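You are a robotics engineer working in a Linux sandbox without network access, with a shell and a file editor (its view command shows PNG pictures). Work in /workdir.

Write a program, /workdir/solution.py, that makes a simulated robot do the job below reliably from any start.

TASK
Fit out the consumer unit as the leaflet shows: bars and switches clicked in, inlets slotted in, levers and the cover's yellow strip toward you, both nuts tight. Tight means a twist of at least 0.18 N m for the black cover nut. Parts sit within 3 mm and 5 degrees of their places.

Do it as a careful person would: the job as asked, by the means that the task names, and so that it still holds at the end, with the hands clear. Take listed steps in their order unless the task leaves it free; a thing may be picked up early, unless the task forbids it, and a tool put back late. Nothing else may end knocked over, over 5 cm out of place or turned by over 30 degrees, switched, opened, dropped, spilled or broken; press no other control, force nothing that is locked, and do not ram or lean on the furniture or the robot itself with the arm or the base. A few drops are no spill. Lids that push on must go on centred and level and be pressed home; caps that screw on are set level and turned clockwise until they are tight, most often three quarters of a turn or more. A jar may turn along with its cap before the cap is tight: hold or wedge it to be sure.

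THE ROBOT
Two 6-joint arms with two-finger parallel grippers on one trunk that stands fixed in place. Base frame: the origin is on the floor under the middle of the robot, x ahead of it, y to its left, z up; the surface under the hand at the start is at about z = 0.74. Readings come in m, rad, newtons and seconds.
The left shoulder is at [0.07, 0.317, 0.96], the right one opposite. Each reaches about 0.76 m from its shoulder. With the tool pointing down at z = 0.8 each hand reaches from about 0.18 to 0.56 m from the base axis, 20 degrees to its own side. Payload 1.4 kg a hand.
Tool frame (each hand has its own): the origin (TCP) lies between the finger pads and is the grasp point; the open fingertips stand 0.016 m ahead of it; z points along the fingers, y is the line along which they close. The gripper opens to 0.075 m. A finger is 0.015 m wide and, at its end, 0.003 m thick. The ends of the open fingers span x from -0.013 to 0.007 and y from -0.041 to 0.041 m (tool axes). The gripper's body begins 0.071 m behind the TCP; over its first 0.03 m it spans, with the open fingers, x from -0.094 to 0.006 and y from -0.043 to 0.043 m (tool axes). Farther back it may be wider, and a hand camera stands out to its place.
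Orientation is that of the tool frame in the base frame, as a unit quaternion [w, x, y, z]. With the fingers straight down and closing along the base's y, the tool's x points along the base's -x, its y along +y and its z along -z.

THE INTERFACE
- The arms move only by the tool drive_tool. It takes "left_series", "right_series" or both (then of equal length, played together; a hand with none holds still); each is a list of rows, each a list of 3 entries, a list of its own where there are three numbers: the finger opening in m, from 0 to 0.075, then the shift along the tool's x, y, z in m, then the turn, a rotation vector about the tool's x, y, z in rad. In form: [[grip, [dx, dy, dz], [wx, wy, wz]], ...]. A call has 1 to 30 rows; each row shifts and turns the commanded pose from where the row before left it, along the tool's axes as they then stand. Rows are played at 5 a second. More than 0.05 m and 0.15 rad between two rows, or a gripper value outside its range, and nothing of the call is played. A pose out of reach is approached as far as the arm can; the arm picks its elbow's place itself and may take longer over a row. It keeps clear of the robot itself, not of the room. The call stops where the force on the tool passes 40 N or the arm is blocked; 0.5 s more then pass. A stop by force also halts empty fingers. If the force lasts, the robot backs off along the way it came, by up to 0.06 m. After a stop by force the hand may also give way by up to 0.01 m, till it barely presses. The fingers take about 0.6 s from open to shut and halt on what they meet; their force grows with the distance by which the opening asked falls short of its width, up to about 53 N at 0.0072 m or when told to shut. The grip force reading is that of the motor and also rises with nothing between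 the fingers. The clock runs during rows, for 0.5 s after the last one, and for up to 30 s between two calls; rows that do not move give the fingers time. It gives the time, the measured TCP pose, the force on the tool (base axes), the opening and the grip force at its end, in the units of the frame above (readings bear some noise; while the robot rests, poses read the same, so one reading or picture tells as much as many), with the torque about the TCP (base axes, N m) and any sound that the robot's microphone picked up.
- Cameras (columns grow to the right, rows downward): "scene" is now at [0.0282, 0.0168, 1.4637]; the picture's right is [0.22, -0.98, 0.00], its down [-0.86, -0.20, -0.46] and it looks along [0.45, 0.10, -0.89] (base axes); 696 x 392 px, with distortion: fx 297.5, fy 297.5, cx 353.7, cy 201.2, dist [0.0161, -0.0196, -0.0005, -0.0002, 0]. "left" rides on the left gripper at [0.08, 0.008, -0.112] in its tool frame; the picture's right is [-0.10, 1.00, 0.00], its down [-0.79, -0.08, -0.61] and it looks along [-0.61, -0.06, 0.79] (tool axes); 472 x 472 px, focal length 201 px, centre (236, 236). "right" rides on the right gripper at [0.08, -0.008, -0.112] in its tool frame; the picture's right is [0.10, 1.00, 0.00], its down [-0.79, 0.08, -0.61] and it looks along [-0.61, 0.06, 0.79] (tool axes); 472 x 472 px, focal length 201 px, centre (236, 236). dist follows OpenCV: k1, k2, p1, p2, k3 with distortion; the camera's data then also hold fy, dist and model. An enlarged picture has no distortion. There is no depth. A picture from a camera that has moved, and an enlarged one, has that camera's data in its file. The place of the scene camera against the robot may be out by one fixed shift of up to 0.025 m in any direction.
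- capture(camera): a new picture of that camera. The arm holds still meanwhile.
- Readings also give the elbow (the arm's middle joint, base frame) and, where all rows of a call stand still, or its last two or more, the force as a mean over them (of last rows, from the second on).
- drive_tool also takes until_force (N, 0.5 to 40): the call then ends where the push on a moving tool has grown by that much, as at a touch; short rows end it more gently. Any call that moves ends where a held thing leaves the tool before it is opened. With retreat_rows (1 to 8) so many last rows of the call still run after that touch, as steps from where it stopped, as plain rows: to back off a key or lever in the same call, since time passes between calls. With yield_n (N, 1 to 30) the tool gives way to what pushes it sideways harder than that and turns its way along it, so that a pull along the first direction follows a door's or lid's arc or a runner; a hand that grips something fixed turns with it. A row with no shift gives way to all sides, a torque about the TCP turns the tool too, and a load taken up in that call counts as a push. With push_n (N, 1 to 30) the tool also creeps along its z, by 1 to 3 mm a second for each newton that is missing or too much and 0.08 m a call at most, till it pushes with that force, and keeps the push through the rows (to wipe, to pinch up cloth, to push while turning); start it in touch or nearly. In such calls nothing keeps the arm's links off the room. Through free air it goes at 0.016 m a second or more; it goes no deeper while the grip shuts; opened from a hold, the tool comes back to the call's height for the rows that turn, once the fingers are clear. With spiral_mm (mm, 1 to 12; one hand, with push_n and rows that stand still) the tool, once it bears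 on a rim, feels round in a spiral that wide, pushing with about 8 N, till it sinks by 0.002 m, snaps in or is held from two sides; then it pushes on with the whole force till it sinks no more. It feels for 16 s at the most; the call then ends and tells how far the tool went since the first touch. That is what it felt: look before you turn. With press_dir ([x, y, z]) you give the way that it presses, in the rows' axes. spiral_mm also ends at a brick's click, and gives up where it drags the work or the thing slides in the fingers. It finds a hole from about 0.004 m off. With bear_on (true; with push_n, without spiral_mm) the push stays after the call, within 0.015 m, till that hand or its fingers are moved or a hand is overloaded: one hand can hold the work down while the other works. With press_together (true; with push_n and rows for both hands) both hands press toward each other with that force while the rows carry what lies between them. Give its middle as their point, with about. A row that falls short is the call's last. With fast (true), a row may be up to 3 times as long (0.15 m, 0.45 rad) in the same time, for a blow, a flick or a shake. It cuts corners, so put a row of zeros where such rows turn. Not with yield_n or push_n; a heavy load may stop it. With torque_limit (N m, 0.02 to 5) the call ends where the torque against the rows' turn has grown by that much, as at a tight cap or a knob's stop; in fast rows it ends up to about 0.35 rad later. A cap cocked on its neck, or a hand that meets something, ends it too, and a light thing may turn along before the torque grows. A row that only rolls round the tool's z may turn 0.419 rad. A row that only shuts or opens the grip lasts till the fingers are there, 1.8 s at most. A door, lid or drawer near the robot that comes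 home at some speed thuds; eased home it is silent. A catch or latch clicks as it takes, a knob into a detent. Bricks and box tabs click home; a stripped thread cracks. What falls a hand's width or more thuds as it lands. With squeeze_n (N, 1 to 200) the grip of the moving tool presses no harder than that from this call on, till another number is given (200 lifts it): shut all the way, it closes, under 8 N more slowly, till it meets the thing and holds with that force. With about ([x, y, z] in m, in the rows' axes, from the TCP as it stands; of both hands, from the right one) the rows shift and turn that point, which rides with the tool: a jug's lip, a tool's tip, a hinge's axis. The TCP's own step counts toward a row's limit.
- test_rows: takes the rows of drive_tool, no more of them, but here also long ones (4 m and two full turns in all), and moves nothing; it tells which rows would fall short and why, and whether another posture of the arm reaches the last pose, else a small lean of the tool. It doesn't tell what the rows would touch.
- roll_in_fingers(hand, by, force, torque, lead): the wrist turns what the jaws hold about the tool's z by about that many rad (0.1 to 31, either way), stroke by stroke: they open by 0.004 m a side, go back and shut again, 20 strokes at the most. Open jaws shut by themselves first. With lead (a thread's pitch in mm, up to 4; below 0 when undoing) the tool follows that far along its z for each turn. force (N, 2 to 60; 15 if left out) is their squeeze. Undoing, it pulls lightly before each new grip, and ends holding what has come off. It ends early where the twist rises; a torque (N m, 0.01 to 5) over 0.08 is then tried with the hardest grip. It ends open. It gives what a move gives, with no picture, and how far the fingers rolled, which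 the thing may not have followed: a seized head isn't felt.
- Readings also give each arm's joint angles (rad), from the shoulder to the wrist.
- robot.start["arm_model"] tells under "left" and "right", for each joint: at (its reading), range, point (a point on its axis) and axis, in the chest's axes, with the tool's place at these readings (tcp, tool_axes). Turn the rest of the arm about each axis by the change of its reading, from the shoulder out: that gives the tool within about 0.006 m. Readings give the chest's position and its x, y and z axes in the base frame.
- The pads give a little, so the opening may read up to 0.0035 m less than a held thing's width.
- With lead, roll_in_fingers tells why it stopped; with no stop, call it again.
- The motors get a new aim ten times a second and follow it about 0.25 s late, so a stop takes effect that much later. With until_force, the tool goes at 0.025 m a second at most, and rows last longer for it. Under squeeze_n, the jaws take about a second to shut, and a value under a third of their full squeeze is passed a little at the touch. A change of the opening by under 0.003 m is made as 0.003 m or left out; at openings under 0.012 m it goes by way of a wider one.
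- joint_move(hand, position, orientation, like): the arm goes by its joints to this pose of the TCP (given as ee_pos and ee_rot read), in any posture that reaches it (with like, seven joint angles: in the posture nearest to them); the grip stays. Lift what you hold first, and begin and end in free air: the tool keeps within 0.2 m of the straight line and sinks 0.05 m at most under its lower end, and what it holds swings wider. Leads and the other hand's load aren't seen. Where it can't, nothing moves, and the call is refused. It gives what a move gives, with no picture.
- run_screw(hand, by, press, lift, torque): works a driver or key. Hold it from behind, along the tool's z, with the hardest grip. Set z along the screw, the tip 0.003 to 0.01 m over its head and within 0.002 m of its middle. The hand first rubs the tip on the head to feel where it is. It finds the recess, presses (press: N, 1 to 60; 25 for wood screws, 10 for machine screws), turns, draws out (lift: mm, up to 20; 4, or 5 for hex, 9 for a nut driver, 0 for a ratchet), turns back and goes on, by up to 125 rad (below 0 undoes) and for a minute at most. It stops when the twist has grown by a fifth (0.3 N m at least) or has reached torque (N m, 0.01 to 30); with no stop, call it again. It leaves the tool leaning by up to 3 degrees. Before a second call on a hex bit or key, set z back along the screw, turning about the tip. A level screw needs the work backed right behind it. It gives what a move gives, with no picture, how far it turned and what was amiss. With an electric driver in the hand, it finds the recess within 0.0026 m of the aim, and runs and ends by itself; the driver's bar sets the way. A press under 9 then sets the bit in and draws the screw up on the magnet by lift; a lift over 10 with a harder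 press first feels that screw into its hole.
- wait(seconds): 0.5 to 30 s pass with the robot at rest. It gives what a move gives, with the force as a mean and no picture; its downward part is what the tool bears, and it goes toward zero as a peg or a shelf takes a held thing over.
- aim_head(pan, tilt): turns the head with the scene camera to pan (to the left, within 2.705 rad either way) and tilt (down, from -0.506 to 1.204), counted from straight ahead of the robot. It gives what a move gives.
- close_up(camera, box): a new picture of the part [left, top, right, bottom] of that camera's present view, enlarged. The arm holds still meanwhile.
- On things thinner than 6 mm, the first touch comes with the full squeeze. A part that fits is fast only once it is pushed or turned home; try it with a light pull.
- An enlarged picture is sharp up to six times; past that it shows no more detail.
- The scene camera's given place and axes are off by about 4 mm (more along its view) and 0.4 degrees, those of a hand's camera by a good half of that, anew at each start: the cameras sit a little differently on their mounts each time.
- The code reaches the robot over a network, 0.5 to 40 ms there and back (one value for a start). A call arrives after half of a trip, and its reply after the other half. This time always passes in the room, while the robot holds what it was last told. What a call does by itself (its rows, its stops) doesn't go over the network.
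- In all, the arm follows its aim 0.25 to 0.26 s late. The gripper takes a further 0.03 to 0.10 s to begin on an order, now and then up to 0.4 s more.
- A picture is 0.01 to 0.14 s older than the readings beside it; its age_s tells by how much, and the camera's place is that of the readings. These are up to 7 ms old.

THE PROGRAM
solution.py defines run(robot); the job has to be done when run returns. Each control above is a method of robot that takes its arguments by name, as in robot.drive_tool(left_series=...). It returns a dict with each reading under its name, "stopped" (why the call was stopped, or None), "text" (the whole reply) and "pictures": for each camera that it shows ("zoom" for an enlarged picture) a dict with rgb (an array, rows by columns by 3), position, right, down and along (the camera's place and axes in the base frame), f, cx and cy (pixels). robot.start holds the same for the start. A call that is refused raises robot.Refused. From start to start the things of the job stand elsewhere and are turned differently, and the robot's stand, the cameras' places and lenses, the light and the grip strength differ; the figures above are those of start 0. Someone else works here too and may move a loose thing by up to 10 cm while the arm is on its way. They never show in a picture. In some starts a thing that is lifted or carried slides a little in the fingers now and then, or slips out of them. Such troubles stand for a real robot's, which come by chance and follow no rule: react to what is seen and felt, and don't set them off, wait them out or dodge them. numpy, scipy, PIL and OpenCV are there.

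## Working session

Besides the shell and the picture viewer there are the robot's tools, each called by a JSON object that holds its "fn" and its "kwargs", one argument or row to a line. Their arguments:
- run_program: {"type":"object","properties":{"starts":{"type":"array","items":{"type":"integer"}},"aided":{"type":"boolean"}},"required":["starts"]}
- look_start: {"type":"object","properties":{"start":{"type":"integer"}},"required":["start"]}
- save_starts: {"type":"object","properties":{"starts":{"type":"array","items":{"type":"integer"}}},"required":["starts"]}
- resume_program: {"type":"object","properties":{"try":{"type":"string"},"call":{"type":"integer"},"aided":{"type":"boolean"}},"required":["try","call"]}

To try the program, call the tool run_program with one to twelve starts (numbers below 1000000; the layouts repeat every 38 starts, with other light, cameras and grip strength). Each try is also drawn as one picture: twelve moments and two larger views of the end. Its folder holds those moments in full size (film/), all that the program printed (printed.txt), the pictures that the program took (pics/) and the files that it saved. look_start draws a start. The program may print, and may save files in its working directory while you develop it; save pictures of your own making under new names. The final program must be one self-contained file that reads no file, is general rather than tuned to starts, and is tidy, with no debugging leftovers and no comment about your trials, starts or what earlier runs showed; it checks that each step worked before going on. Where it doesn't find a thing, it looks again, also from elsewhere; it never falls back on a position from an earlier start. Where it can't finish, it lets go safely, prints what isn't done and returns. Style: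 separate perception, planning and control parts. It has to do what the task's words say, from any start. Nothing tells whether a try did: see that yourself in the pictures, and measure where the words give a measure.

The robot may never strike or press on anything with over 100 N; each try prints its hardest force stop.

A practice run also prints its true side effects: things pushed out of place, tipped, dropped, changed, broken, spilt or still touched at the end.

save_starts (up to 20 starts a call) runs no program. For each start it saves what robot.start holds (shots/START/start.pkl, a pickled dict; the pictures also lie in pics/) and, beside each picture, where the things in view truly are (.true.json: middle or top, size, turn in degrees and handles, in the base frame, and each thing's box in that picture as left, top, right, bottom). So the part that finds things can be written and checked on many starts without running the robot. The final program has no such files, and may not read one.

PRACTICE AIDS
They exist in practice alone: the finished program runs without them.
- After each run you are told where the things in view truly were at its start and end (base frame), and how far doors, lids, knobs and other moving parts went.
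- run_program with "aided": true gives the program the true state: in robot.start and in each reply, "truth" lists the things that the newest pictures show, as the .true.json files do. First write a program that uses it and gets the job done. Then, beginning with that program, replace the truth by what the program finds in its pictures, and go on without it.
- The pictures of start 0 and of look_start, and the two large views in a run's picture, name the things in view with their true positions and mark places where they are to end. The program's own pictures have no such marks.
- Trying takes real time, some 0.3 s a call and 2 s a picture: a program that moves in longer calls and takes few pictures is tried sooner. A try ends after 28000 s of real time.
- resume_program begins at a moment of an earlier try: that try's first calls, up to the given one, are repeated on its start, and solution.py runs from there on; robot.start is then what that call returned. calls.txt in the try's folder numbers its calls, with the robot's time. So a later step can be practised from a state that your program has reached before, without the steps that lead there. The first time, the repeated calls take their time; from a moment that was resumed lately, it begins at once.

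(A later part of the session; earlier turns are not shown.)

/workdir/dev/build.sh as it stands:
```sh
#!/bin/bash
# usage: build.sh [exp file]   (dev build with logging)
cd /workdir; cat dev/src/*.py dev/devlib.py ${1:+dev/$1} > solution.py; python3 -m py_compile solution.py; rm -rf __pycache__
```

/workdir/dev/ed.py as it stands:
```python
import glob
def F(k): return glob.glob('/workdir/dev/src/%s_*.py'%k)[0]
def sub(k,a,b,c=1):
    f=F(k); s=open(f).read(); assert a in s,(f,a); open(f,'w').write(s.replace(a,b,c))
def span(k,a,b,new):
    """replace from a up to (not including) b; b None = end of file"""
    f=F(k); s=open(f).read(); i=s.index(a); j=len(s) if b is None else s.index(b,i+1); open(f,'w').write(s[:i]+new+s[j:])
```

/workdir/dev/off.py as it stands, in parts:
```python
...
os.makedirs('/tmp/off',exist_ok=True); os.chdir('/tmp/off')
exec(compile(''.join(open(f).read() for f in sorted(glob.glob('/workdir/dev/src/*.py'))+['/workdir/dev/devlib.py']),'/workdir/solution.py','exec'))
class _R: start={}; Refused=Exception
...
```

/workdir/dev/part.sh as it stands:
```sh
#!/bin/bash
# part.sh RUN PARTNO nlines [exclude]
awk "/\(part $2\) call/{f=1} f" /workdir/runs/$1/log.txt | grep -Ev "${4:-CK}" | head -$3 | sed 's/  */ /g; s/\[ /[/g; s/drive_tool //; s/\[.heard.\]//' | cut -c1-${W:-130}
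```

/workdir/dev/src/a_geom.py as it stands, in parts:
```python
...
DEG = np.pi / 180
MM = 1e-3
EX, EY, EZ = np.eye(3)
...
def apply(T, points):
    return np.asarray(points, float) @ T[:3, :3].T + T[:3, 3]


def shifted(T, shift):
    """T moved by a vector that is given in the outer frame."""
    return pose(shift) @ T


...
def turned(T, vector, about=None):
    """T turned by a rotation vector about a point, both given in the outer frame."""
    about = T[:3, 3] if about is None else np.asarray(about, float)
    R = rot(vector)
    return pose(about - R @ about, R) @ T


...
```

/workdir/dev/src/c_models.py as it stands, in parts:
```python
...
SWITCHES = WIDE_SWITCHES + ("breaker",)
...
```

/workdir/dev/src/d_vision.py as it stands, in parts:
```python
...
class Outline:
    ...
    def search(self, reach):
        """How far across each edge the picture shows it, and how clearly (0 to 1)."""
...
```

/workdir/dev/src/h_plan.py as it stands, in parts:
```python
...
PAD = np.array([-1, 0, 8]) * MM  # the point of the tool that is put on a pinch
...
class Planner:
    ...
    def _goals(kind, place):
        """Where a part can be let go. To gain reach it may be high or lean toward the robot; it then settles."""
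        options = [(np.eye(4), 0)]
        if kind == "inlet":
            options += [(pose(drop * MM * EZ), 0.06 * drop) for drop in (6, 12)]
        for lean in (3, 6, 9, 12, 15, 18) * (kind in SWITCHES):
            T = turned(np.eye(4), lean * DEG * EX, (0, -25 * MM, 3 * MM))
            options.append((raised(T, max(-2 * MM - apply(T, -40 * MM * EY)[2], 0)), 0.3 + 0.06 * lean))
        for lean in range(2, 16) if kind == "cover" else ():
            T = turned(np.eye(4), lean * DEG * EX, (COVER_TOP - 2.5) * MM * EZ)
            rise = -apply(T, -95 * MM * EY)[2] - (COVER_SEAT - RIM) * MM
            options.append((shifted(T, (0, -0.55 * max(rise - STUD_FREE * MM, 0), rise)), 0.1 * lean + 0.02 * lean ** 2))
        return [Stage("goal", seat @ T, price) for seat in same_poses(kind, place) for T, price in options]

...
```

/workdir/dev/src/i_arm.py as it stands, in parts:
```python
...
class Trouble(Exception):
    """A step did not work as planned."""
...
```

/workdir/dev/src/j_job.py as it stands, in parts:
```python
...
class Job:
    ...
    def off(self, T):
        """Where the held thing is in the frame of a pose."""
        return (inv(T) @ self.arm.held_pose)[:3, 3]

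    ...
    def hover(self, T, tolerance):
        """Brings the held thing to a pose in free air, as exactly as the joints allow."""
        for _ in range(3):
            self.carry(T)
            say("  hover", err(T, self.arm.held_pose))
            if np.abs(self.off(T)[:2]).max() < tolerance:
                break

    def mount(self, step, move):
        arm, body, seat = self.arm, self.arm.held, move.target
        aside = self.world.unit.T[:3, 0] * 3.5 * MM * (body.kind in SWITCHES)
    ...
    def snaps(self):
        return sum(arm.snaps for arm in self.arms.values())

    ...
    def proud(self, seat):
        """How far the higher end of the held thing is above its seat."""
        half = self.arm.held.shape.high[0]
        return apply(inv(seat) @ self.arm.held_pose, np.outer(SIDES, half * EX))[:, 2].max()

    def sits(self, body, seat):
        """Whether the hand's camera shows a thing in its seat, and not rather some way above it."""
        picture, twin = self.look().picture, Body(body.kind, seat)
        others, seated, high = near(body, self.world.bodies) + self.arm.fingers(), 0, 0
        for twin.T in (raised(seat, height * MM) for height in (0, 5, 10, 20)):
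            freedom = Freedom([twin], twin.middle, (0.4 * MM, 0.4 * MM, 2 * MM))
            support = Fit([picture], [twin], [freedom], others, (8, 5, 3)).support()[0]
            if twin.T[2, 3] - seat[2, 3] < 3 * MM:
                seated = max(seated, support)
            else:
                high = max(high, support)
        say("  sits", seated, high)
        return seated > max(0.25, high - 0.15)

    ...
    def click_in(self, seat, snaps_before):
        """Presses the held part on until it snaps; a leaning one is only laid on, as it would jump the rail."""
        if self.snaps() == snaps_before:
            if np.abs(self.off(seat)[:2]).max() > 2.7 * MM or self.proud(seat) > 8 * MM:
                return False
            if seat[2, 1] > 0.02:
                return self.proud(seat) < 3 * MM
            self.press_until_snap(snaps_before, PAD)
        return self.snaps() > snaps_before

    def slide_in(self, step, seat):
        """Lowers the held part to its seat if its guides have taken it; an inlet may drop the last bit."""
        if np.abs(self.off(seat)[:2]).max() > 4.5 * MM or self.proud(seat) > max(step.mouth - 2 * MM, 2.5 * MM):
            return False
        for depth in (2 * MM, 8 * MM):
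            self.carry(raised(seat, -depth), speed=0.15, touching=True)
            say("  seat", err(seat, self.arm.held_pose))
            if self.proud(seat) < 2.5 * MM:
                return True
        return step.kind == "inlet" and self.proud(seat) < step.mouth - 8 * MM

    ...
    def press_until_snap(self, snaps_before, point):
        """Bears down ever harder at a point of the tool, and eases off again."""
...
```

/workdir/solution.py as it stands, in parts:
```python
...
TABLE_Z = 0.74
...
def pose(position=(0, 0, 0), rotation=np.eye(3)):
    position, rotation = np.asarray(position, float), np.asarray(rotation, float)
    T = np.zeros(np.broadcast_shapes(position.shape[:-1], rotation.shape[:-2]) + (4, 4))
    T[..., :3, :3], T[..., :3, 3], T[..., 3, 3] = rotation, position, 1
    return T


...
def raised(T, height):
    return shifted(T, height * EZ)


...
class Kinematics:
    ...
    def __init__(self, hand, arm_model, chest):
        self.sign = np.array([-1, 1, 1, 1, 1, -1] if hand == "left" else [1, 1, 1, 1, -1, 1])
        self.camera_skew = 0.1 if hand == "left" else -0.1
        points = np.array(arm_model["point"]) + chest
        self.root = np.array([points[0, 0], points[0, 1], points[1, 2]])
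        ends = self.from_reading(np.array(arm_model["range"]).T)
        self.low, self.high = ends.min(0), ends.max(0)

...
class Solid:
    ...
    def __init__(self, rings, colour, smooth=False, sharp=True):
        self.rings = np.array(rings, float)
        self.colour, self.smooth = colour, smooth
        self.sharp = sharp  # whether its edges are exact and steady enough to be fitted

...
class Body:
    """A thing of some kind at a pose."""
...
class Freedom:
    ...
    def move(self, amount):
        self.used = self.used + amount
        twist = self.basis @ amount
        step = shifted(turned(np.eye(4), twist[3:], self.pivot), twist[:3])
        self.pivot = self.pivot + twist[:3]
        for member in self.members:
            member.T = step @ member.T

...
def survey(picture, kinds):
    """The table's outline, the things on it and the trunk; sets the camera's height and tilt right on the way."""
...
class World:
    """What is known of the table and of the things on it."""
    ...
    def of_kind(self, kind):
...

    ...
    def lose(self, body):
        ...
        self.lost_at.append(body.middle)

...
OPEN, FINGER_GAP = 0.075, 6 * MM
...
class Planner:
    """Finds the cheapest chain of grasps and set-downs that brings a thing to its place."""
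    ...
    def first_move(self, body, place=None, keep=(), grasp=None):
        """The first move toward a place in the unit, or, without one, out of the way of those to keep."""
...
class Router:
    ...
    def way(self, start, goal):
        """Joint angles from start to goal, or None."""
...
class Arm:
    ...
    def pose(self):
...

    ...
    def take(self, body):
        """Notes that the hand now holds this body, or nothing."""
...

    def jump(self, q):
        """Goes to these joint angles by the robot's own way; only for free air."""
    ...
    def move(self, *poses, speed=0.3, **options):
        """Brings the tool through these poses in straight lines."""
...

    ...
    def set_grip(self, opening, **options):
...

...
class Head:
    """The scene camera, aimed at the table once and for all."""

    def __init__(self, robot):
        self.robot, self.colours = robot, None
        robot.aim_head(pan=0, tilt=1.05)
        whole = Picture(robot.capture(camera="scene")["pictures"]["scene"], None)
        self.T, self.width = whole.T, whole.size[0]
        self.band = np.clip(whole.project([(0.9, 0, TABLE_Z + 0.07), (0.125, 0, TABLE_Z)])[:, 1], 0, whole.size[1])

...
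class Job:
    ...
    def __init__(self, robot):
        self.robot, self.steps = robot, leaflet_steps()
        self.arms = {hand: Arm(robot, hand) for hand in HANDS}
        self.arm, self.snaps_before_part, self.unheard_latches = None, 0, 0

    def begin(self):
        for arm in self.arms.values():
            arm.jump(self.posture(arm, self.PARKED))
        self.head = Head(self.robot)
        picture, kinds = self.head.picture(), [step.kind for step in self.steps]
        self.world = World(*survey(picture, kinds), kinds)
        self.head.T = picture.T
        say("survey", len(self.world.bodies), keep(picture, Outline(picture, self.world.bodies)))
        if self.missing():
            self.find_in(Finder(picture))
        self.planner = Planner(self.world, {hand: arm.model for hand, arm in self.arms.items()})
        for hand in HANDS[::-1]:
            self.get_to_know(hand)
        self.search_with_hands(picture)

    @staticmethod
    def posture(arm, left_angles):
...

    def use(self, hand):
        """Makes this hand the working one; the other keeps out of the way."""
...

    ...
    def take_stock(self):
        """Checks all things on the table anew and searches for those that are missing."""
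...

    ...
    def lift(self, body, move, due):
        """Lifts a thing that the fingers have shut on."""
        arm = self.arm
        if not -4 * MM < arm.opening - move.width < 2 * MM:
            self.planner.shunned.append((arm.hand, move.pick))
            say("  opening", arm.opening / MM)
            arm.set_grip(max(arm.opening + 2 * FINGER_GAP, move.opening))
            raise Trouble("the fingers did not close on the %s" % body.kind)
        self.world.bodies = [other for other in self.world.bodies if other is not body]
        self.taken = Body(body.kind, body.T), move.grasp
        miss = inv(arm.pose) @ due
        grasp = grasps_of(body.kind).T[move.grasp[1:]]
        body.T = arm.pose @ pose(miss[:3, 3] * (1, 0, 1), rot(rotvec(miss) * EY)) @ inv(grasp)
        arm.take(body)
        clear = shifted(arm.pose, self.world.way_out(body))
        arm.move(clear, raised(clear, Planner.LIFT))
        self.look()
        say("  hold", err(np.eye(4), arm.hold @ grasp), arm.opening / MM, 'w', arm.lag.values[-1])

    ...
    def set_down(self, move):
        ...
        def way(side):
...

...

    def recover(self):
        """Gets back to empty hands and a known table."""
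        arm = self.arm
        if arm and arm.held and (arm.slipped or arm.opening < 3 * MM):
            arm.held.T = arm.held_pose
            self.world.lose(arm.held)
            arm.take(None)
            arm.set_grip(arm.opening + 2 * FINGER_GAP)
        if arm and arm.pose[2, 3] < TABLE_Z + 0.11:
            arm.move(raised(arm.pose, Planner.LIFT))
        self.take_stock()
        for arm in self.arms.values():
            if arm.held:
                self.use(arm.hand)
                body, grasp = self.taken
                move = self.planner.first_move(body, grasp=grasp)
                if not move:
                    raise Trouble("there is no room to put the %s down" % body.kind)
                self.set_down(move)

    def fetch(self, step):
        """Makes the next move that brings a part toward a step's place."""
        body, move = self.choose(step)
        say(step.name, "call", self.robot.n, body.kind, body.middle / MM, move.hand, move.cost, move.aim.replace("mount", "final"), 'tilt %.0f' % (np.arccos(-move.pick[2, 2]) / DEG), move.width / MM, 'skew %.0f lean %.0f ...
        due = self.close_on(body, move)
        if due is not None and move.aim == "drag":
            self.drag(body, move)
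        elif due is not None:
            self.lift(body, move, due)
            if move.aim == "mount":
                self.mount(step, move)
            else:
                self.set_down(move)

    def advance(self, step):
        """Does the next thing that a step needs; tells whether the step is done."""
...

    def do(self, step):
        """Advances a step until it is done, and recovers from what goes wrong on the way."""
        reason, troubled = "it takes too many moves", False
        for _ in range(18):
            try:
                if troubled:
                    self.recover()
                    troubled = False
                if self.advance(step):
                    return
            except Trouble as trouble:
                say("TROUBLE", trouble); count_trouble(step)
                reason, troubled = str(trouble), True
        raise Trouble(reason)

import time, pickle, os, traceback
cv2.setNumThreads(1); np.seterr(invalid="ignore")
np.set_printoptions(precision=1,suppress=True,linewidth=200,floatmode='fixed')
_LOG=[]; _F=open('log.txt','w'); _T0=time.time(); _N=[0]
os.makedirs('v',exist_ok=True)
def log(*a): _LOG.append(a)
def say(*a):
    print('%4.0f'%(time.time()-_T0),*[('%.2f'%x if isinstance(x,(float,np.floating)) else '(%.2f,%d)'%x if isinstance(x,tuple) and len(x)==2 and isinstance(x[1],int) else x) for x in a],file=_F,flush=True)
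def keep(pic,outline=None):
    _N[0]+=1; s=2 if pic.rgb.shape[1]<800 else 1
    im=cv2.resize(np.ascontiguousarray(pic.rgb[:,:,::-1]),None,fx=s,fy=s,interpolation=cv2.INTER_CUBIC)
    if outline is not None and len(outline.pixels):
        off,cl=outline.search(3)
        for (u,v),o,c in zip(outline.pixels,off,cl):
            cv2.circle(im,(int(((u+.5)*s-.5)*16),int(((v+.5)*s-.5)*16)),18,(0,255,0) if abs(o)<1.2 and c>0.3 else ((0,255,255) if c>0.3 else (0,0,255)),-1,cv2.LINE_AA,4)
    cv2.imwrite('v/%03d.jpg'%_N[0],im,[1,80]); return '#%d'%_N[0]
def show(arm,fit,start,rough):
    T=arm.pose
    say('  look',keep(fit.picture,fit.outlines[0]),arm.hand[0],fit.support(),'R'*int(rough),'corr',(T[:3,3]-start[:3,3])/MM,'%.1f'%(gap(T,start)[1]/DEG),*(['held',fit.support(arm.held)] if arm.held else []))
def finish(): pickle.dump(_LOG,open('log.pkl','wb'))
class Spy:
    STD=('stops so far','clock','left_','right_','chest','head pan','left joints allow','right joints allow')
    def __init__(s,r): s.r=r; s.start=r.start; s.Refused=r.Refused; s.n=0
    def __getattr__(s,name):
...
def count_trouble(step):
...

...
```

```bash
cd /workdir/dev && cp -r src src_s8 && python3 - <<'E'
exec(open('ed.py').read())
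span('h','        for lean in (3, 6, 9, 12, 15, 18)','        for lean in range(2, 16)','''        for lean in (3, 6, 9, 11, 13, 15, 17) * (kind in SWITCHES):
            T = turned(np.eye(4), lean * DEG * EX, (0, -25 * MM, 3 * MM))
            skid = 0.3 * MM * max(lean - 7, 0)  # of the front foot, as the switch tips upright
            rise = max(-2 * MM - apply(T, -40 * MM * EY)[2], 0)
            options.append((shifted(T, (0, skid, rise)), 0.3 + 0.06 * lean + 0.15 * max(lean - 10, 0)))
''')
sub('j','return seated > max(0.25, high - 0.15)','return seated > max(0.25 if body.kind == "inlet" else 0.52, high - 0.15)')
span('j','        if self.snaps() == snaps_before:\n            if np.abs','    def slide_in','''        snapped = self.snaps() > snaps_before
        if np.abs(self.off(seat)[:2]).max() > (6 if snapped else 2.7) * MM or self.proud(seat) > 8 * MM:
            return False
        if not snapped and seat[2, 1] > 0.02:
            return self.proud(seat) < 3 * MM
        if not snapped:
            self.press_until_snap(snaps_before, PAD)
        return self.snaps() > snaps_before

''')
sub('j','''            if np.abs(self.off(T)[:2]).max() < tolerance:
                break
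''','''            if np.abs(self.off(T)[:2]).max() < tolerance:
                break
        if np.linalg.norm(self.off(T)) > 15 * MM:
            raise Trouble("something is in the way of the %s" % self.arm.held.kind)
''')
E
grep -n "hover" ../runs/03[3-7]*/log.txt | python3 -c "
import sys,re,numpy as np
v=[]
for l in sys.stdin:
    m=re.search(r'hover \[(.*)\]',l)
    if m:
        a=np.array(m.group(1).split(),float); v.append((np.linalg.norm(a[:3]).round(1),l.split(':')[0][8:-8],l.split(':')[1]))
v.sort(); print(len(v),v[-12:])"
```

```text
800 [(np.float64(64.4), '033_start18', '363'), (np.float64(64.5), '033_start45', '593'), (np.float64(64.8), '033_start18', '383'), (np.float64(64.9), '033_start18', '377'), (np.float64(65.3), '033_start18', '375'), (np.float64(65.4), '033_start18', '376'), (np.float64(65.8), '033_start18', '371'), (np.float64(65.9), '033_start18', '381'), (np.float64(66.1), '033_start18', '364'), (np.float64(66.3), '033_start18', '382'), (np.float64(66.5), '033_start18', '369'), (np.float64(66.7), '033_start18', '370')]
```

```bash
cd /workdir/dev && python3 - <<'E'
exec(open('ed.py').read())
span('j','    def begin(self):','        say("survey"','''    def begin(self):
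        """Takes the arms out of the view, finds the things and gets to know both hands."""
        for arm in self.arms.values():
            arm.jump(self.posture(arm, self.PARKED))
        kinds = [step.kind for step in self.steps]
        for pan in (0, -0.15, 0.15):
            self.head = Head(self.robot, pan)
            picture = self.head.picture()
            world = World(*survey(picture, kinds), kinds)
            if world.of_kind("unit"):
                break
        else:
            raise Trouble("the consumer unit cannot be seen")
        self.world, self.head.T = world, picture.T
''')
sub('j','''        self.arm, self.snaps_before_part, self.unheard_latches = None, 0, 0
''','''        self.arm = self.head = self.world = self.planner = self.taken = None
        self.steps_done = self.snaps_before_part = self.unheard_latches = 0
''')
sub('i','''    def __init__(self, robot):
        self.robot, self.colours = robot, None
        robot.aim_head(pan=0, tilt=1.05)''','''    def __init__(self, robot, pan):
        self.robot, self.colours = robot, None
        robot.aim_head(pan=pan, tilt=1.05)''')
span('j','    def recover(self):','    def fetch','''    def back_off(self):
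        """Notes what has slipped out of the fingers, and raises the hand from the work."""
        arm = self.arm
        if arm and arm.held and (arm.slipped or arm.opening < 3 * MM):
            arm.held.T = arm.held_pose
            self.world.lose(arm.held)
            arm.take(None)
            arm.set_grip(arm.opening + 2 * FINGER_GAP)
        if arm and arm.pose[2, 3] < TABLE_Z + 0.11:
            arm.move(raised(arm.pose, Planner.LIFT))

    def empty_hands(self):
        """Puts what is held on a free spot, or else back where it was taken."""
        for arm in self.arms.values():
            if arm.held:
                self.use(arm.hand)
                last = self.taken
                back = last._replace(place=last.pick, target=last.source)
                self.set_down(self.planner.first_move(Body(arm.held.kind, last.source), grasp=last.grasp) or back)

    def recover(self):
        """Gets back to empty hands and a known table."""
        self.back_off()
        self.take_stock()
        self.empty_hands()

''')
sub('j','self.taken = Body(body.kind, body.T), move.grasp','self.taken = move')
span('j','    def do(self, step):',None,'''    def do(self, step):
        """Advances a step until it is done, and recovers from what goes wrong on the way."""
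        reason, troubled = "it takes too many moves", False
        for _ in range(18):
            try:
                if troubled:
                    self.recover()
                    troubled = False
                if self.advance(step):
                    self.steps_done += 1
                    return
            except Trouble as trouble:
                say("TROUBLE", trouble); count_trouble(step)
                reason, troubled = str(trouble), True
        raise Trouble(reason)

    def finish(self):
        """Leaves the hands empty and clear of the work, and tells what is not done."""
        for action in (self.back_off, self.empty_hands, lambda: self.use(None)) * 2:
            with contextlib.suppress(Trouble, self.robot.Refused):
                action()
        undone = [step.name for step in self.steps[self.steps_done:]]
        undone += ["%d latch(es) not heard to click" % self.unheard_latches] * (self.unheard_latches > 0)
        undone += ["putting down the " + arm.held.kind for arm in self.arms.values() if arm.held]
        print("Not done: %s." % ", ".join(undone) if undone else "The consumer unit is fitted out.")


def run(robot):
    job = Job(robot)
    try:
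        job.begin()
        for step in job.steps:
            job.do(step)
    except (Trouble, robot.Refused) as trouble:
        print("Stopping: %s." % trouble)
    finally:
        job.finish()
''')
E
cat > exp9.py <<'E'

_run=run
def run(robot):
  try: _run(Spy(robot))
  except Exception: say(traceback.format_exc())
  import resource; say('mem',resource.getrusage(0).ru_maxrss//1000,'cpu',time.process_time())
  finish()
E
cat > final.py <<'E'
# builds the tidy solution.py: drops the dev-only lines
import glob,re,ast,sys
s=''.join(open(f).read() for f in sorted(glob.glob('/workdir/dev/src/*.py')))
s=''.join(l for l in s.splitlines(True) if not re.match(r'\s*(if [^:]*: )?(say|log|show|checkpoint)\(|\s*body\.q =',l))
out=sys.argv[1] if len(sys.argv)>1 else '/workdir/solution.py'
open(out,'w').write(s)
t=ast.parse(s)
import builtins,collections
names=collections.Counter(re.findall(r'[A-Za-z_]\w*',re.sub(r'""".*?"""|#[^\n]*','',s,flags=re.S)))
defs=[n.name for n in ast.walk(t) if isinstance(n,(ast.FunctionDef,ast.ClassDef))]+[n.id for n in ast.walk(t) if isinstance(n,ast.Name) and isinstance(n.ctx,ast.Store)]+[n.attr for n in ast.walk(t) if isinstance(n,ast.Attribute) and isinstance(n.ctx,ast.Store)]
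print('used once:',sorted({d for d in defs if names[d]==1}))
stored=set(defs)|{a.arg for a in ast.walk(t) if isinstance(a,ast.arg)}|{(a.asname or a.name) for a in ast.walk(t) if isinstance(a,ast.alias)}|{h.name for h in ast.walk(t) if isinstance(h,ast.ExceptHandler)}
print('undefined:',sorted({n.id for n in ast.walk(t) if isinstance(n,ast.Name)}-stored-set(dir(builtins))))
for f in ast.walk(t):
    if isinstance(f,ast.FunctionDef):
        st={n.id for n in ast.walk(f) if isinstance(n,ast.Name) and isinstance(n.ctx,ast.Store)}|{a.arg for a in f.args.args}
        un=st-{n.id for n in ast.walk(f) if isinstance(n,ast.Name) and isinstance(n.ctx,ast.Load)}-{'_','self'}
        if un: print('unused in',f.name,un)
loaded={n.attr for n in ast.walk(t) if isinstance(n,ast.Attribute) and isinstance(n.ctx,ast.Load)}
print('attrs never read:',sorted({n.attr for n in ast.walk(t) if isinstance(n,ast.Attribute) and isinstance(n.ctx,ast.Store)}-loaded))
print(len(s.splitlines()),'lines; over 130:',sum(len(l)>130 for l in s.splitlines()))
E
python3 final.py /tmp/final.py; ./build.sh exp9.py
```

```text
used once: ['DROOP', 'PLAY', 'SAG', 'run']
undefined: []
unused in press_until_snap {'k'}
attrs never read: ['solids']
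2464 lines; over 130: 11
```

{"fn": "run_program", "kwargs": {
  "starts": [132,159,22,31,33,34,35,36]
}}

```text
start 132: the program ran to its end; ended at 2207 s after 1302 calls; force stops 0; side effects: none; picture: runs/039_start132/film.png
truly, at the start (base frame, m): cable inlet middle [0.422, -0.098, 0.758], turned -75.0 degrees; cable inlet middle [0.494, -0.19, 0.758], turned -118.0 degrees; cable inlet middle [0.386, -0.041, 0.758], turned 137.0 degrees; white front cover middle [0.618, -0.418, 0.763], turned 29.0 degrees; red main switch middle [0.48, 0.426, 0.758], turned 102.0 degrees; blue earth leakage switch middle [0.635, 0.4, 0.758], turned 84.0 degrees; narrow circuit breaker middle [0.695, 0.145, 0.776], turned -92.0 degrees; narrow circuit breaker middle [0.52, 0.352, 0.776], turned -93.0 degrees; narrow circuit breaker middle [0.546, 0.309, 0.776], turned -75.0 degrees; blue earth leakage switch middle [0.706, 0.251, 0.758], turned -158.0 degrees; narrow circuit breaker middle [0.489, 0.245, 0.776], turned -103.0 degrees; narrow circuit breaker middle [0.386, 0.132, 0.776], turned -73.0 degrees; narrow circuit breaker middle [0.545, 0.167, 0.776], turned -72.0 degrees; green earth bar middle [0.413, 0.044, 0.746], turned 159.0 degrees; blue neutral bar middle [0.404, 0.27, 0.746], turned 96.0 degrees; blue neutral bar middle [0.329, 0.244, 0.746], turned -114.0 degrees
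truly, at the end (base frame, m): cable inlet middle [0.66, 0.033, 0.762], turned -81.0 degrees; cable inlet middle [0.679, -0.077, 0.762], turned -80.0 degrees; cable inlet middle [0.688, -0.133, 0.762], turned -80.0 degrees; cable inlet middle [0.67, -0.023, 0.762], turned 100.0 degrees; white front cover middle [0.597, -0.064, 0.785], turned -81.0 degrees; red main switch middle [0.581, 0.027, 0.783], turned -80.0 degrees; blue earth leakage switch middle [0.602, -0.099, 0.783], turned -81.0 degrees; narrow circuit breaker middle [0.612, -0.162, 0.783], turned -80.0 degrees; narrow circuit breaker middle [0.597, -0.072, 0.783], turned -81.0 degrees; narrow circuit breaker middle [0.609, -0.144, 0.783], turned -80.0 degrees; blue earth leakage switch middle [0.587, -0.009, 0.783], turned -80.0 degrees; narrow circuit breaker middle [0.594, -0.054, 0.783], turned -81.0 degrees; narrow circuit breaker middle [0.591, -0.036, 0.783], turned -81.0 degrees; narrow circuit breaker middle [0.606, -0.126, 0.783], turned -81.0 degrees; blue neutral bar middle [0.544, -0.153, 0.756], turned 99.0 degrees; blue neutral bar middle [0.531, -0.074, 0.756], turned 99.0 degrees
The consumer unit is fitted out.

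start 159: the program ran to its end; ended at 1816 s after 1065 calls; force stops 0; side effects: none; picture: runs/039_start159/film.png
truly, at the start (base frame, m): cable inlet middle [0.37, 0.173, 0.758], turned -17.0 degrees; cable inlet middle [0.387, -0.015, 0.758], turned 37.0 degrees; cable inlet middle [0.447, -0.209, 0.758], turned 34.0 degrees; cable inlet middle [0.357, -0.144, 0.758], turned -119.0 degrees; white front cover middle [0.612, -0.332, 0.763], turned 18.0 degrees; red main switch middle [0.486, 0.4, 0.758], turned 176.0 degrees; blue earth leakage switch middle [0.631, 0.362, 0.758], turned -13.0 degrees; narrow circuit breaker middle [0.58, 0.25, 0.776], turned -72.0 degrees; narrow circuit breaker middle [0.392, 0.404, 0.776], turned -83.0 degrees; narrow circuit breaker middle [0.295, 0.352, 0.776], turned -96.0 degrees; blue earth leakage switch middle [0.365, 0.089, 0.758], turned 174.0 degrees; narrow circuit breaker middle [0.4, 0.299, 0.776], turned -67.0 degrees; narrow circuit breaker middle [0.401, 0.235, 0.776], turned -87.0 degrees; narrow circuit breaker middle [0.462, 0.192, 0.776], turned -79.0 degrees; green earth bar middle [0.282, 0.255, 0.752], turned -76.0 degrees; blue neutral bar middle [0.316, 0.281, 0.746], turned -60.0 degrees
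truly, at the end (base frame, m): cable inlet middle [0.592, 0.102, 0.762], turned 104.0 degrees; cable inlet middle [0.618, -0.006, 0.762], turned 104.0 degrees; cable inlet middle [0.632, -0.061, 0.762], turned -76.0 degrees; white front cover middle [0.534, 0.001, 0.785], turned -77.0 degrees; red main switch middle [0.513, 0.09, 0.783], turned -77.0 degrees; blue earth leakage switch middle [0.543, -0.034, 0.783], turned -76.0 degrees; narrow circuit breaker middle [0.558, -0.096, 0.783], turned -76.0 degrees; narrow circuit breaker middle [0.553, -0.078, 0.783], turned -76.0 degrees; narrow circuit breaker middle [0.549, -0.06, 0.783], turned -76.0 degrees; blue earth leakage switch middle [0.521, 0.055, 0.782], turned -77.0 degrees; narrow circuit breaker middle [0.528, 0.028, 0.783], turned -76.0 degrees; narrow circuit breaker middle [0.536, -0.007, 0.783], turned -76.0 degrees; narrow circuit breaker middle [0.532, 0.011, 0.782], turned -77.0 degrees; black cover nut middle [0.502, 0.136, 0.809], turned 67.0 degrees; black cover nut middle [0.567, -0.132, 0.809], turned -66.0 degrees
The consumer unit is fitted out.

start 22: the program ran to its end; ended at 720 s after 489 calls; force stops 0; side effects: none; picture: runs/039_start22/film.png
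truly, at the start (base frame, m): cable inlet middle [0.291, 0.169, 0.758], turned 108.0 degrees; cable inlet middle [0.234, 0.156, 0.758], turned 101.0 degrees; cable inlet middle [0.553, 0.133, 0.758], turned 144.0 degrees; cable inlet middle [0.266, 0.027, 0.758], turned -88.0 degrees; white front cover middle [0.387, -0.382, 0.763], turned -110.0 degrees; red main switch middle [0.603, 0.23, 0.758], turned -100.0 degrees; blue earth leakage switch middle [0.511, 0.412, 0.758], turned 109.0 degrees; narrow circuit breaker middle [0.507, 0.203, 0.776], turned -88.0 degrees; narrow circuit breaker middle [0.374, 0.414, 0.776], turned -87.0 degrees; narrow circuit breaker middle [0.493, 0.297, 0.776], turned -69.0 degrees; blue earth leakage switch middle [0.249, 0.349, 0.758], turned 93.0 degrees; narrow circuit breaker middle [0.363, 0.349, 0.776], turned -94.0 degrees; narrow circuit breaker middle [0.393, 0.273, 0.776], turned -88.0 degrees; narrow circuit breaker middle [0.373, 0.215, 0.776], turned -88.0 degrees; green earth bar middle [0.328, 0.276, 0.746], turned -78.0 degrees; blue neutral bar middle [0.227, 0.461, 0.746], turned -143.0 degrees
truly, at the end (base frame, m): cable inlet middle [0.525, -0.018, 0.762], turned 93.0 degrees; cable inlet middle [0.522, 0.037, 0.762], turned -88.0 degrees; cable inlet middle [0.527, -0.075, 0.762], turned -88.0 degrees; cable inlet middle [0.521, 0.093, 0.762], turned -88.0 degrees; white front cover middle [0.387, -0.382, 0.763], turned -110.0 degrees; red main switch middle [0.603, 0.229, 0.758], turned -99.0 degrees; blue earth leakage switch middle [0.511, 0.412, 0.758], turned 109.0 degrees; narrow circuit breaker middle [0.267, 0.145, 0.776], turned -140.0 degrees; narrow circuit breaker middle [0.374, 0.414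, 0.776], turned -87.0 degrees; narrow circuit breaker middle [0.493, 0.297, 0.776], turned -69.0 degrees; blue earth leakage switch middle [0.249, 0.349, 0.758], turned 93.0 degrees; narrow circuit breaker middle [0.363, 0.349, 0.776], turned -94.0 degrees; narrow circuit breaker middle [0.408, 0.273, 0.776], turned -88.0 degrees; narrow circuit breaker middle [0.373, 0.215, 0.776], turned -88.0 degrees; green earth bar middle [0.375, 0.084, 0.756], turned -87.0 degrees; blue neutral bar middle [0.378, 0.004, 0.756], turned -88.0 degrees
Not done: main switch (part 8), leakage switch (part 9), breaker (part 10), breaker (part 11), breaker (part 12), leakage switch (part 13), breaker (part 14), breaker (part 15), breaker (part 16), cover (part 17), nut (part 18), nut (part 19).

start 31: the program ran to its end; ended at 2208 s after 1249 calls; force stops 0; side effects: none; picture: runs/039_start31/film.png
truly, at the start (base frame, m): cable inlet middle [0.414, -0.012, 0.758], turned 78.0 degrees; cable inlet middle [0.424, -0.134, 0.758], turned -72.0 degrees; cable inlet middle [0.604, -0.283, 0.758], turned -43.0 degrees; cable inlet middle [0.715, -0.211, 0.758], turned -153.0 degrees; white front cover middle [0.475, -0.426, 0.763], turned 102.0 degrees; red main switch middle [0.609, 0.433, 0.758], turned -164.0 degrees; blue earth leakage switch middle [0.34, 0.2, 0.758], turned 168.0 degrees; narrow circuit breaker middle [0.691, 0.175, 0.776], turned -83.0 degrees; narrow circuit breaker middle [0.472, 0.355, 0.776], turned -78.0 degrees; narrow circuit breaker middle [0.491, 0.304, 0.776], turned -85.0 degrees; blue earth leakage switch middle [0.631, 0.247, 0.758], turned 78.0 degrees; narrow circuit breaker middle [0.442, 0.241, 0.776], turned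 -71.0 degrees; narrow circuit breaker middle [0.486, 0.195, 0.776], turned -83.0 degrees; narrow circuit breaker middle [0.52, 0.157, 0.776], turned -91.0 degrees; green earth bar middle [0.429, 0.471, 0.746], turned 147.0 degrees; blue neutral bar middle [0.309, 0.359, 0.746], turned 89.0 degrees
truly, at the end (base frame, m): cable inlet middle [0.643, -0.07, 0.762], turned -81.0 degrees; cable inlet middle [0.652, -0.125, 0.762], turned -80.0 degrees; white front cover middle [0.56, -0.055, 0.785], turned -81.0 degrees; red main switch middle [0.544, 0.034, 0.783], turned -80.0 degrees; blue earth leakage switch middle [0.55, -0.002, 0.783], turned -80.0 degrees; narrow circuit breaker middle [0.576, -0.155, 0.783], turned -81.0 degrees; narrow circuit breaker middle [0.561, -0.065, 0.783], turned -81.0 degrees; narrow circuit breaker middle [0.57, -0.119, 0.783], turned -81.0 degrees; blue earth leakage switch middle [0.565, -0.092, 0.783], turned -81.0 degrees; narrow circuit breaker middle [0.555, -0.029, 0.783], turned -80.0 degrees; narrow circuit breaker middle [0.558, -0.047, 0.783], turned -80.0 degrees; narrow circuit breaker middle [0.573, -0.137, 0.783], turned -81.0 degrees; green earth bar middle [0.481, 0.012, 0.756], turned -81.0 degrees; blue neutral bar middle [0.494, -0.067, 0.756], turned -81.0 degrees; blue neutral bar middle [0.507, -0.146, 0.756], turned -80.0 degrees; black cover nut middle [0.582, -0.192, 0.809], turned -124.0 degrees
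The consumer unit is fitted out.

start 33: the program ran to its end; ended at 1791 s after 995 calls; force stops 0; side effects: none; picture: runs/039_start33/film.png
truly, at the start (base frame, m): cable inlet middle [0.412, 0.05, 0.758], turned -151.0 degrees; cable inlet middle [0.417, 0.112, 0.758], turned 142.0 degrees; cable inlet middle [0.38, 0.172, 0.758], turned -94.0 degrees; cable inlet middle [0.424, -0.014, 0.758], turned -166.0 degrees; white front cover middle [0.545, -0.325, 0.763], turned -21.0 degrees; red main switch middle [0.651, 0.419, 0.776], turned -90.0 degrees; blue earth leakage switch middle [0.671, 0.323, 0.776], turned -116.0 degrees; narrow circuit breaker middle [0.59, 0.214, 0.776], turned -70.0 degrees; narrow circuit breaker middle [0.485, 0.385, 0.776], turned -72.0 degrees; narrow circuit breaker middle [0.44, 0.326, 0.776], turned -78.0 degrees; blue earth leakage switch middle [0.327, 0.396, 0.758], turned 172.0 degrees; narrow circuit breaker middle [0.408, 0.273, 0.776], turned -67.0 degrees; narrow circuit breaker middle [0.557, 0.272, 0.776], turned -54.0 degrees; narrow circuit breaker middle [0.451, 0.183, 0.776], turned -104.0 degrees; green earth bar middle [0.32, 0.308, 0.746], turned 74.0 degrees; blue neutral bar middle [0.44, 0.46, 0.746], turned 74.0 degrees
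truly, at the end (base frame, m): cable inlet middle [0.634, 0.01, 0.762], turned 97.0 degrees; cable inlet middle [0.648, -0.102, 0.762], turned -83.0 degrees; white front cover middle [0.558, -0.028, 0.785], turned -83.0 degrees; red main switch middle [0.546, 0.062, 0.783], turned -83.0 degrees; blue earth leakage switch middle [0.551, 0.025, 0.783], turned -83.0 degrees; narrow circuit breaker middle [0.571, -0.128, 0.783], turned -83.0 degrees; narrow circuit breaker middle [0.568, -0.11, 0.783], turned -83.0 degrees; narrow circuit breaker middle [0.557, -0.02, 0.783], turned -83.0 degrees; blue earth leakage switch middle [0.563, -0.065, 0.783], turned -83.0 degrees; narrow circuit breaker middle [0.554, -0.002, 0.783], turned -83.0 degrees; narrow circuit breaker middle [0.559, -0.038, 0.783], turned -83.0 degrees; narrow circuit breaker middle [0.566, -0.092, 0.783], turned -83.0 degrees; green earth bar middle [0.482, 0.042, 0.756], turned -83.0 degrees; blue neutral bar middle [0.503, -0.116, 0.756], turned -83.0 degrees; black cover nut middle [0.54, 0.108, 0.809], turned -164.0 degrees; black cover nut middle [0.575, -0.166, 0.809], turned 163.0 degrees
The consumer unit is fitted out.

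start 34: the program ran to its end; ended at 1490 s after 926 calls; force stops 0; side effects: none; picture: runs/039_start34/film.png
truly, at the start (base frame, m): cable inlet middle [0.556, 0.235, 0.758], turned -97.0 degrees; cable inlet middle [0.271, 0.258, 0.758], turned -92.0 degrees; cable inlet middle [0.61, 0.024, 0.758], turned 171.0 degrees; cable inlet middle [0.547, -0.08, 0.758], turned -172.0 degrees; white front cover middle [0.525, -0.286, 0.763], turned 161.0 degrees; red main switch middle [0.622, 0.458, 0.758], turned 177.0 degrees; blue earth leakage switch middle [0.35, 0.601, 0.758], turned 153.0 degrees; narrow circuit breaker middle [0.513, 0.321, 0.776], turned -47.0 degrees; narrow circuit breaker middle [0.466, 0.466, 0.776], turned -71.0 degrees; narrow circuit breaker middle [0.333, 0.438, 0.776], turned -85.0 degrees; blue earth leakage switch middle [0.196, 0.404, 0.758], turned 171.0 degrees; narrow circuit breaker middle [0.313, 0.386, 0.776], turned -83.0 degrees; narrow circuit breaker middle [0.414, 0.4, 0.776], turned -86.0 degrees; narrow circuit breaker middle [0.392, 0.323, 0.776], turned -71.0 degrees; green earth bar middle [0.297, 0.152, 0.746], turned 70.0 degrees; blue neutral bar middle [0.465, 0.534, 0.746], turned -128.0 degrees
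truly, at the end (base frame, m): cable inlet middle [0.53, 0.193, 0.762], turned -80.0 degrees; white front cover middle [0.466, 0.098, 0.785], turned -80.0 degrees; red main switch middle [0.45, 0.187, 0.783], turned -80.0 degrees; blue earth leakage switch middle [0.456, 0.151, 0.783], turned -80.0 degrees; narrow circuit breaker middle [0.477, 0.034, 0.783], turned -81.0 degrees; narrow circuit breaker middle [0.464, 0.106, 0.783], turned -81.0 degrees; narrow circuit breaker middle [0.483, -0.002, 0.783], turned -81.0 degrees; blue earth leakage switch middle [0.472, 0.061, 0.783], turned -80.0 degrees; narrow circuit breaker middle [0.467, 0.088, 0.783], turned -80.0 degrees; narrow circuit breaker middle [0.48, 0.016, 0.783], turned -81.0 degrees; narrow circuit breaker middle [0.461, 0.124, 0.783], turned -81.0 degrees; green earth bar middle [0.387, 0.164, 0.756], turned -80.0 degrees; blue neutral bar middle [0.414, 0.007, 0.756], turned -80.0 degrees; blue neutral bar middle [0.401, 0.086, 0.756], turned -80.0 degrees; black cover nut middle [0.489, -0.039, 0.809], turned 91.0 degrees; black cover nut middle [0.442, 0.233, 0.809], turned -26.0 degrees
The consumer unit is fitted out.

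start 35: the program ran to its end; ended at 1886 s after 1129 calls; force stops 0; side effects: none; picture: runs/039_start35/film.png
truly, at the start (base frame, m): cable inlet middle [0.249, 0.396, 0.758], turned -145.0 degrees; cable inlet middle [0.293, -0.146, 0.758], turned -154.0 degrees; cable inlet middle [0.61, 0.052, 0.758], turned 129.0 degrees; cable inlet middle [0.325, 0.143, 0.758], turned -47.0 degrees; white front cover middle [0.549, -0.359, 0.763], turned -57.0 degrees; red main switch middle [0.503, 0.51, 0.758], turned 176.0 degrees; blue earth leakage switch middle [0.262, 0.542, 0.758], turned 65.0 degrees; narrow circuit breaker middle [0.505, 0.228, 0.776], turned -80.0 degrees; narrow circuit breaker middle [0.397, 0.496, 0.776], turned -111.0 degrees; narrow circuit breaker middle [0.365, 0.404, 0.776], turned -116.0 degrees; blue earth leakage switch middle [0.64, 0.298, 0.758], turned -90.0 degrees; narrow circuit breaker middle [0.344, 0.344, 0.776], turned -83.0 degrees; narrow circuit breaker middle [0.334, 0.299, 0.776], turned -72.0 degrees; narrow circuit breaker middle [0.41, 0.257, 0.776], turned -87.0 degrees; green earth bar middle [0.233, 0.274, 0.746], turned -161.0 degrees; blue neutral bar middle [0.461, 0.333, 0.746], turned -89.0 degrees
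truly, at the end (base frame, m): cable inlet middle [0.545, -0.038, 0.762], turned -84.0 degrees; cable inlet middle [0.527, 0.129, 0.762], turned -83.0 degrees; white front cover middle [0.458, 0.038, 0.785], turned -84.0 degrees; red main switch middle [0.447, 0.128, 0.783], turned -84.0 degrees; blue earth leakage switch middle [0.451, 0.091, 0.783], turned -84.0 degrees; narrow circuit breaker middle [0.463, -0.026, 0.783], turned -84.0 degrees; narrow circuit breaker middle [0.467, -0.062, 0.783], turned -84.0 degrees; narrow circuit breaker middle [0.465, -0.044, 0.783], turned -84.0 degrees; blue earth leakage switch middle [0.461, 0.001, 0.783], turned -84.0 degrees; narrow circuit breaker middle [0.456, 0.046, 0.783], turned -84.0 degrees; narrow circuit breaker middle [0.454, 0.064, 0.783], turned -84.0 degrees; narrow circuit breaker middle [0.458, 0.028, 0.783], turned -84.0 degrees; green earth bar middle [0.382, 0.11, 0.756], turned -84.0 degrees; blue neutral bar middle [0.391, 0.03, 0.756], turned 96.0 degrees; blue neutral bar middle [0.4, -0.049, 0.756], turned -84.0 degrees; black cover nut middle [0.442, 0.174, 0.809], turned 40.0 degrees
The consumer unit is fitted out.

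start 36: the program ran to its end; ended at 948 s after 667 calls; force stops 0; side effects: none; picture: runs/039_start36/film.png
truly, at the start (base frame, m): cable inlet middle [0.297, -0.089, 0.758], turned -47.0 degrees; cable inlet middle [0.541, -0.262, 0.758], turned 41.0 degrees; cable inlet middle [0.398, -0.244, 0.758], turned 157.0 degrees; cable inlet middle [0.305, 0.047, 0.758], turned 151.0 degrees; white front cover middle [0.357, -0.409, 0.763], turned -9.0 degrees; red main switch middle [0.624, 0.4, 0.758], turned 99.0 degrees; blue earth leakage switch middle [0.733, 0.206, 0.758], turned -127.0 degrees; narrow circuit breaker middle [0.56, 0.165, 0.776], turned -118.0 degrees; narrow circuit breaker middle [0.521, 0.333, 0.776], turned -108.0 degrees; narrow circuit breaker middle [0.465, 0.296, 0.776], turned -103.0 degrees; blue earth leakage switch middle [0.616, 0.004, 0.758], turned 27.0 degrees; narrow circuit breaker middle [0.464, 0.236, 0.776], turned -82.0 degrees; narrow circuit breaker middle [0.459, 0.18, 0.776], turned -93.0 degrees; narrow circuit breaker middle [0.421, 0.129, 0.776], turned -94.0 degrees; green earth bar middle [0.265, -0.007, 0.746], turned -7.0 degrees; blue neutral bar middle [0.491, 0.434, 0.746], turned 29.0 degrees
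truly, at the end (base frame, m): cable inlet middle [0.55, -0.012, 0.762], turned -99.0 degrees; cable inlet middle [0.533, -0.123, 0.762], turned 81.0 degrees; cable inlet middle [0.524, -0.178, 0.762], turned 81.0 degrees; cable inlet middle [0.541, -0.067, 0.762], turned 81.0 degrees; white front cover middle [0.357, -0.409, 0.763], turned -9.0 degrees; red main switch middle [0.472, 0.007, 0.783], turned -99.0 degrees; blue earth leakage switch middle [0.466, -0.029, 0.783], turned -98.0 degrees; narrow circuit breaker middle [0.56, 0.165, 0.776], turned -118.0 degrees; narrow circuit breaker middle [0.521, 0.333, 0.776], turned -108.0 degrees; narrow circuit breaker middle [0.397, 0.379, 0.776], turned -169.0 degrees; blue earth leakage switch middle [0.618, 0.004, 0.758], turned 12.0 degrees; narrow circuit breaker middle [0.459, -0.074, 0.782], turned -98.0 degrees; narrow circuit breaker middle [0.457, -0.092, 0.783], turned -98.0 degrees; narrow circuit breaker middle [0.462, -0.056, 0.783], turned -99.0 degrees; green earth bar middle [0.405, 0.006, 0.756], turned -99.0 degrees; blue neutral bar middle [0.381, -0.152, 0.756], turned 81.0 degrees
Not done: leakage switch (part 13), breaker (part 14), breaker (part 15), breaker (part 16), cover (part 17), nut (part 18), nut (part 19).
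```

```bash
cd /workdir/dev; python3 sm.py 039 | cut -c1-900
```

```text
039_start132 1:llL. 2:llR. 3:llR. 4:L. 5:R. 6:R.. 7:R. 8:lL. 9:lL... 10:R. 11:lR. 12:lR.. 13:l[806@582 leakage switch is not where it should be]llR. 14:lR. 15:lR. 16:lR. 17:rL[1222@855 something is in way of cover]{ 892 the left upper arm leant }L[1276@899 something is in way of cover]{ 932 the left upper arm leant }L. 18:L.......S''''''''''''''''''!!'' 19:R..S''''''''''''''''''!''!''! T 2138
039_start159 1:L. 2:llR. 3:lR. 4:L. 5:L. 6:R. 7:R. 8:lL. 9:rL. 10:L.. 11:L. 12:L.{ 454 heard: snap, pop ['heard'} 13:lr[647@475 leakage switch is not where it should be]R. 14:lR. 15:lR.[852@602 breaker has not stayed in its place]R. 16:lR.. 17:rL.. 18:L.S''''''''''!!!!' 19:lR.S''''''''''''''''!'!''! T 1721
039_start22 1:l[79@41 left arm fell short: stopped in row 6 (left hand): held thing left tool; co]llL. 2:lL. 3:lR. 4:L. 5:L. 6:R. 7:L......[491@289 inlet does not go into its place]R. 8:ll[610@409 fingers did not close on main switch]l[631@431 fingers did not close on main switch]l[653@454 fingers did not close on main switch]l[673@478 fingers did not close on main switch] <<KeyError: 'too many troubles'>> T 678
039_start31 1:llL. 2:llR. 3:llR. 4:L. 5:R. 6:R...... 7:rR. 8:lL. 9:lR.. 10:L.. 11:L. 12:l[766@544 left arm fell short: stopped in row 7 (left hand): held thing left tool; co]lR. 13:ll[900@644 left arm fell short: stopped in row 6 (left hand): held thing left tool; co]lR.. 14:lR. 15:lR. 16:lR. 17:R.. 18:L.S''''''''''''''''''''' 19:lR......S'''''''''''''''''!'''' T 2069
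039_start33 1:llL. 2:R. 3:llR. 4:L. 5:R. 6:R. 7:R. 8:lL. 9:lL. 10:L. 11:L.. 12:L. 13:lR. 14:lR. 15:lR. 16:lR.. 17:rR. 18:L.S''''''''''''''!'!' 19:R.S'''''''''''''''''!!! T 1658
039_start34 1:llL. 2:lL. 3:llL. 4:L.... 5:L. 6:L. 7:L. 8:lL. 9:lL.. 10:L. 11:L. 12:L. 13:lllL. 14:L. 15:L. 16:L.. 17:R. 18:L.S'''''''''''' 19:L......S'''''''''''''''!!!!! T 1525
039_start35 1:llrrL[182@113 fingers did not close on earth bar]L. 2:llR. 3:lrR. 4:L. 5:L. 6:L......[565@354 inlet does not go into its place]R. 7:L.. 8:lL. 9:lL. 10:L. 11:L. 12:L. 13:lR.. 14:L. 15:lR.. 16:lR. 17:rR. 18:L.S''''''''''!!!!!! 19:L.S''''''''''!!!!!! T 1812
039_start36 1:rR. 2:llR. 3:l[227@148 left arm fell short: stopped in row 8 (left hand): held thing left tool; co]llR. 4:R. 5:R. 6:R. 7:R. 8:l[426@322 a main switch is no longer where it was]l[450@342 left arm fell short: stopped in row 11 (left hand): held thing left tool; c]llL. 9:llR. 10:R. 11:L. 12:L.{ 568 heard: snap, pop ['heard'} 13:r[769@572 fingers did not close on leakage switch]r[797@600 fingers did not close on leakage switch]r[823@628 fingers did not get round leakage switch]r[851@654 fingers did not close on leakage switch] <<KeyError: 'too many troubles'>> T 858
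```

```bash
cd /workdir/dev && W=170 ./part.sh 039_start22 8 70 'CK|wood|found' | head -50
```

```text
 574 main switch (part 8) call 389 breaker [520.3 206.8 776.5] left 1.04 set down tilt 5 44.20 skew -0 lean 0
 584 look #103 l (0.77,1279) corr [-0.4 0.3 0.4] 0.0
 587 look #104 l (0.77,982) corr [-0.7 -1.0 -0.1] 0.0
 587 at [0.6 -0.6 -0.2 0.3 -0.1 0.3]
 591 look #105 l (0.76,1280) corr [1.1 -0.5 -0.3] 0.1 held (0.79,113)
 591 hold [-0.5 0.2 0.1 0.0 -0.2 0.0] 43.80 w 1.37
 596 look #106 l (0.87,1093) corr [-0.2 0.3 0.2] 0.1 held (0.87,123)
 599 down [0.2 -0.1 0.6 -0.0 0.1 -0.0] w 1.13
 602 look #107 l (0.86,1140) corr [0.6 -0.4 0.4] 0.1
 602 rests (0.82,120)
 602 main switch (part 8) call 409 main switch [616.7 232.7 757.9] left 4.55 set down tilt 35 44.00 skew 11 lean 0
 605 look #108 l (0.90,285) corr [-0.2 0.5 0.1] 0.1
 608 look #109 l (0.72,124) corr [-0.0 0.2 0.1] 0.0
 608 at [-0.3 0.1 -0.3 -0.0 0.0 -0.2]
 609 opening 46.30
 610 TROUBLE the fingers did not close on the main switch
 622 main switch (part 8) call 431 main switch [617.4 233.4 757.9] left 5.15 set down tilt 35 44.00 skew 11 lean 0
 626 look #111 l (0.91,270) corr [-0.2 0.8 -0.1] 0.1
 629 look #112 l (0.71,131) corr [0.2 0.2 0.5] 0.0
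 629 at [0.1 -0.4 -0.9 0.0 0.1 -0.2]
 631 opening 46.30
 631 TROUBLE the fingers did not close on the main switch
 642 main switch (part 8) call 454 main switch [617.5 233.1 757.9] left 5.75 set down tilt 35 44.00 skew 11 lean 0
 647 look #114 l (0.90,278) corr [0.5 0.7 0.9] 0.1
 650 look #115 l (0.76,135) corr [-0.4 0.0 -0.4] 0.0
 650 at [1.5 -0.6 0.4 0.1 0.2 0.1]
 652 opening 46.30
 653 TROUBLE the fingers did not close on the main switch
 663 main switch (part 8) call 478 main switch [617.2 233.1 757.9] left 6.35 set down tilt 35 44.00 skew 11 lean 0
 669 look #117 l (0.90,280) corr [-0.3 0.7 0.2] 0.1
 671 look #118 l (0.74,128) corr [-0.0 -0.1 -0.0] 0.0
 671 at [-1.3 -0.6 0.0 -0.0 -0.2 -0.3]
 673 opening 46.50
 673 TROUBLE the fingers did not close on the main switch
 678 Traceback (most recent call last):
 File "solution.py", line 2466, in do
 if self.advance(step):
 ~~~~~~~~~~~~^^^^^^
 File "solution.py", line 2451, in advance
 self.fetch(step)
 ~~~~~~~~~~^^^^^^
 File "solution.py", line 2440, in fetch
 self.lift(body, move, due)
 ~~~~~~~~~^^^^^^^^^^^^^^^^^
 File "solution.py", line 2148, in lift
 raise Trouble("the fingers did not close on the %s" % body.kind)
<run_path>.Trouble: the fingers did not close on the main switch

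During handling of the above exception, another exception occurred:
```

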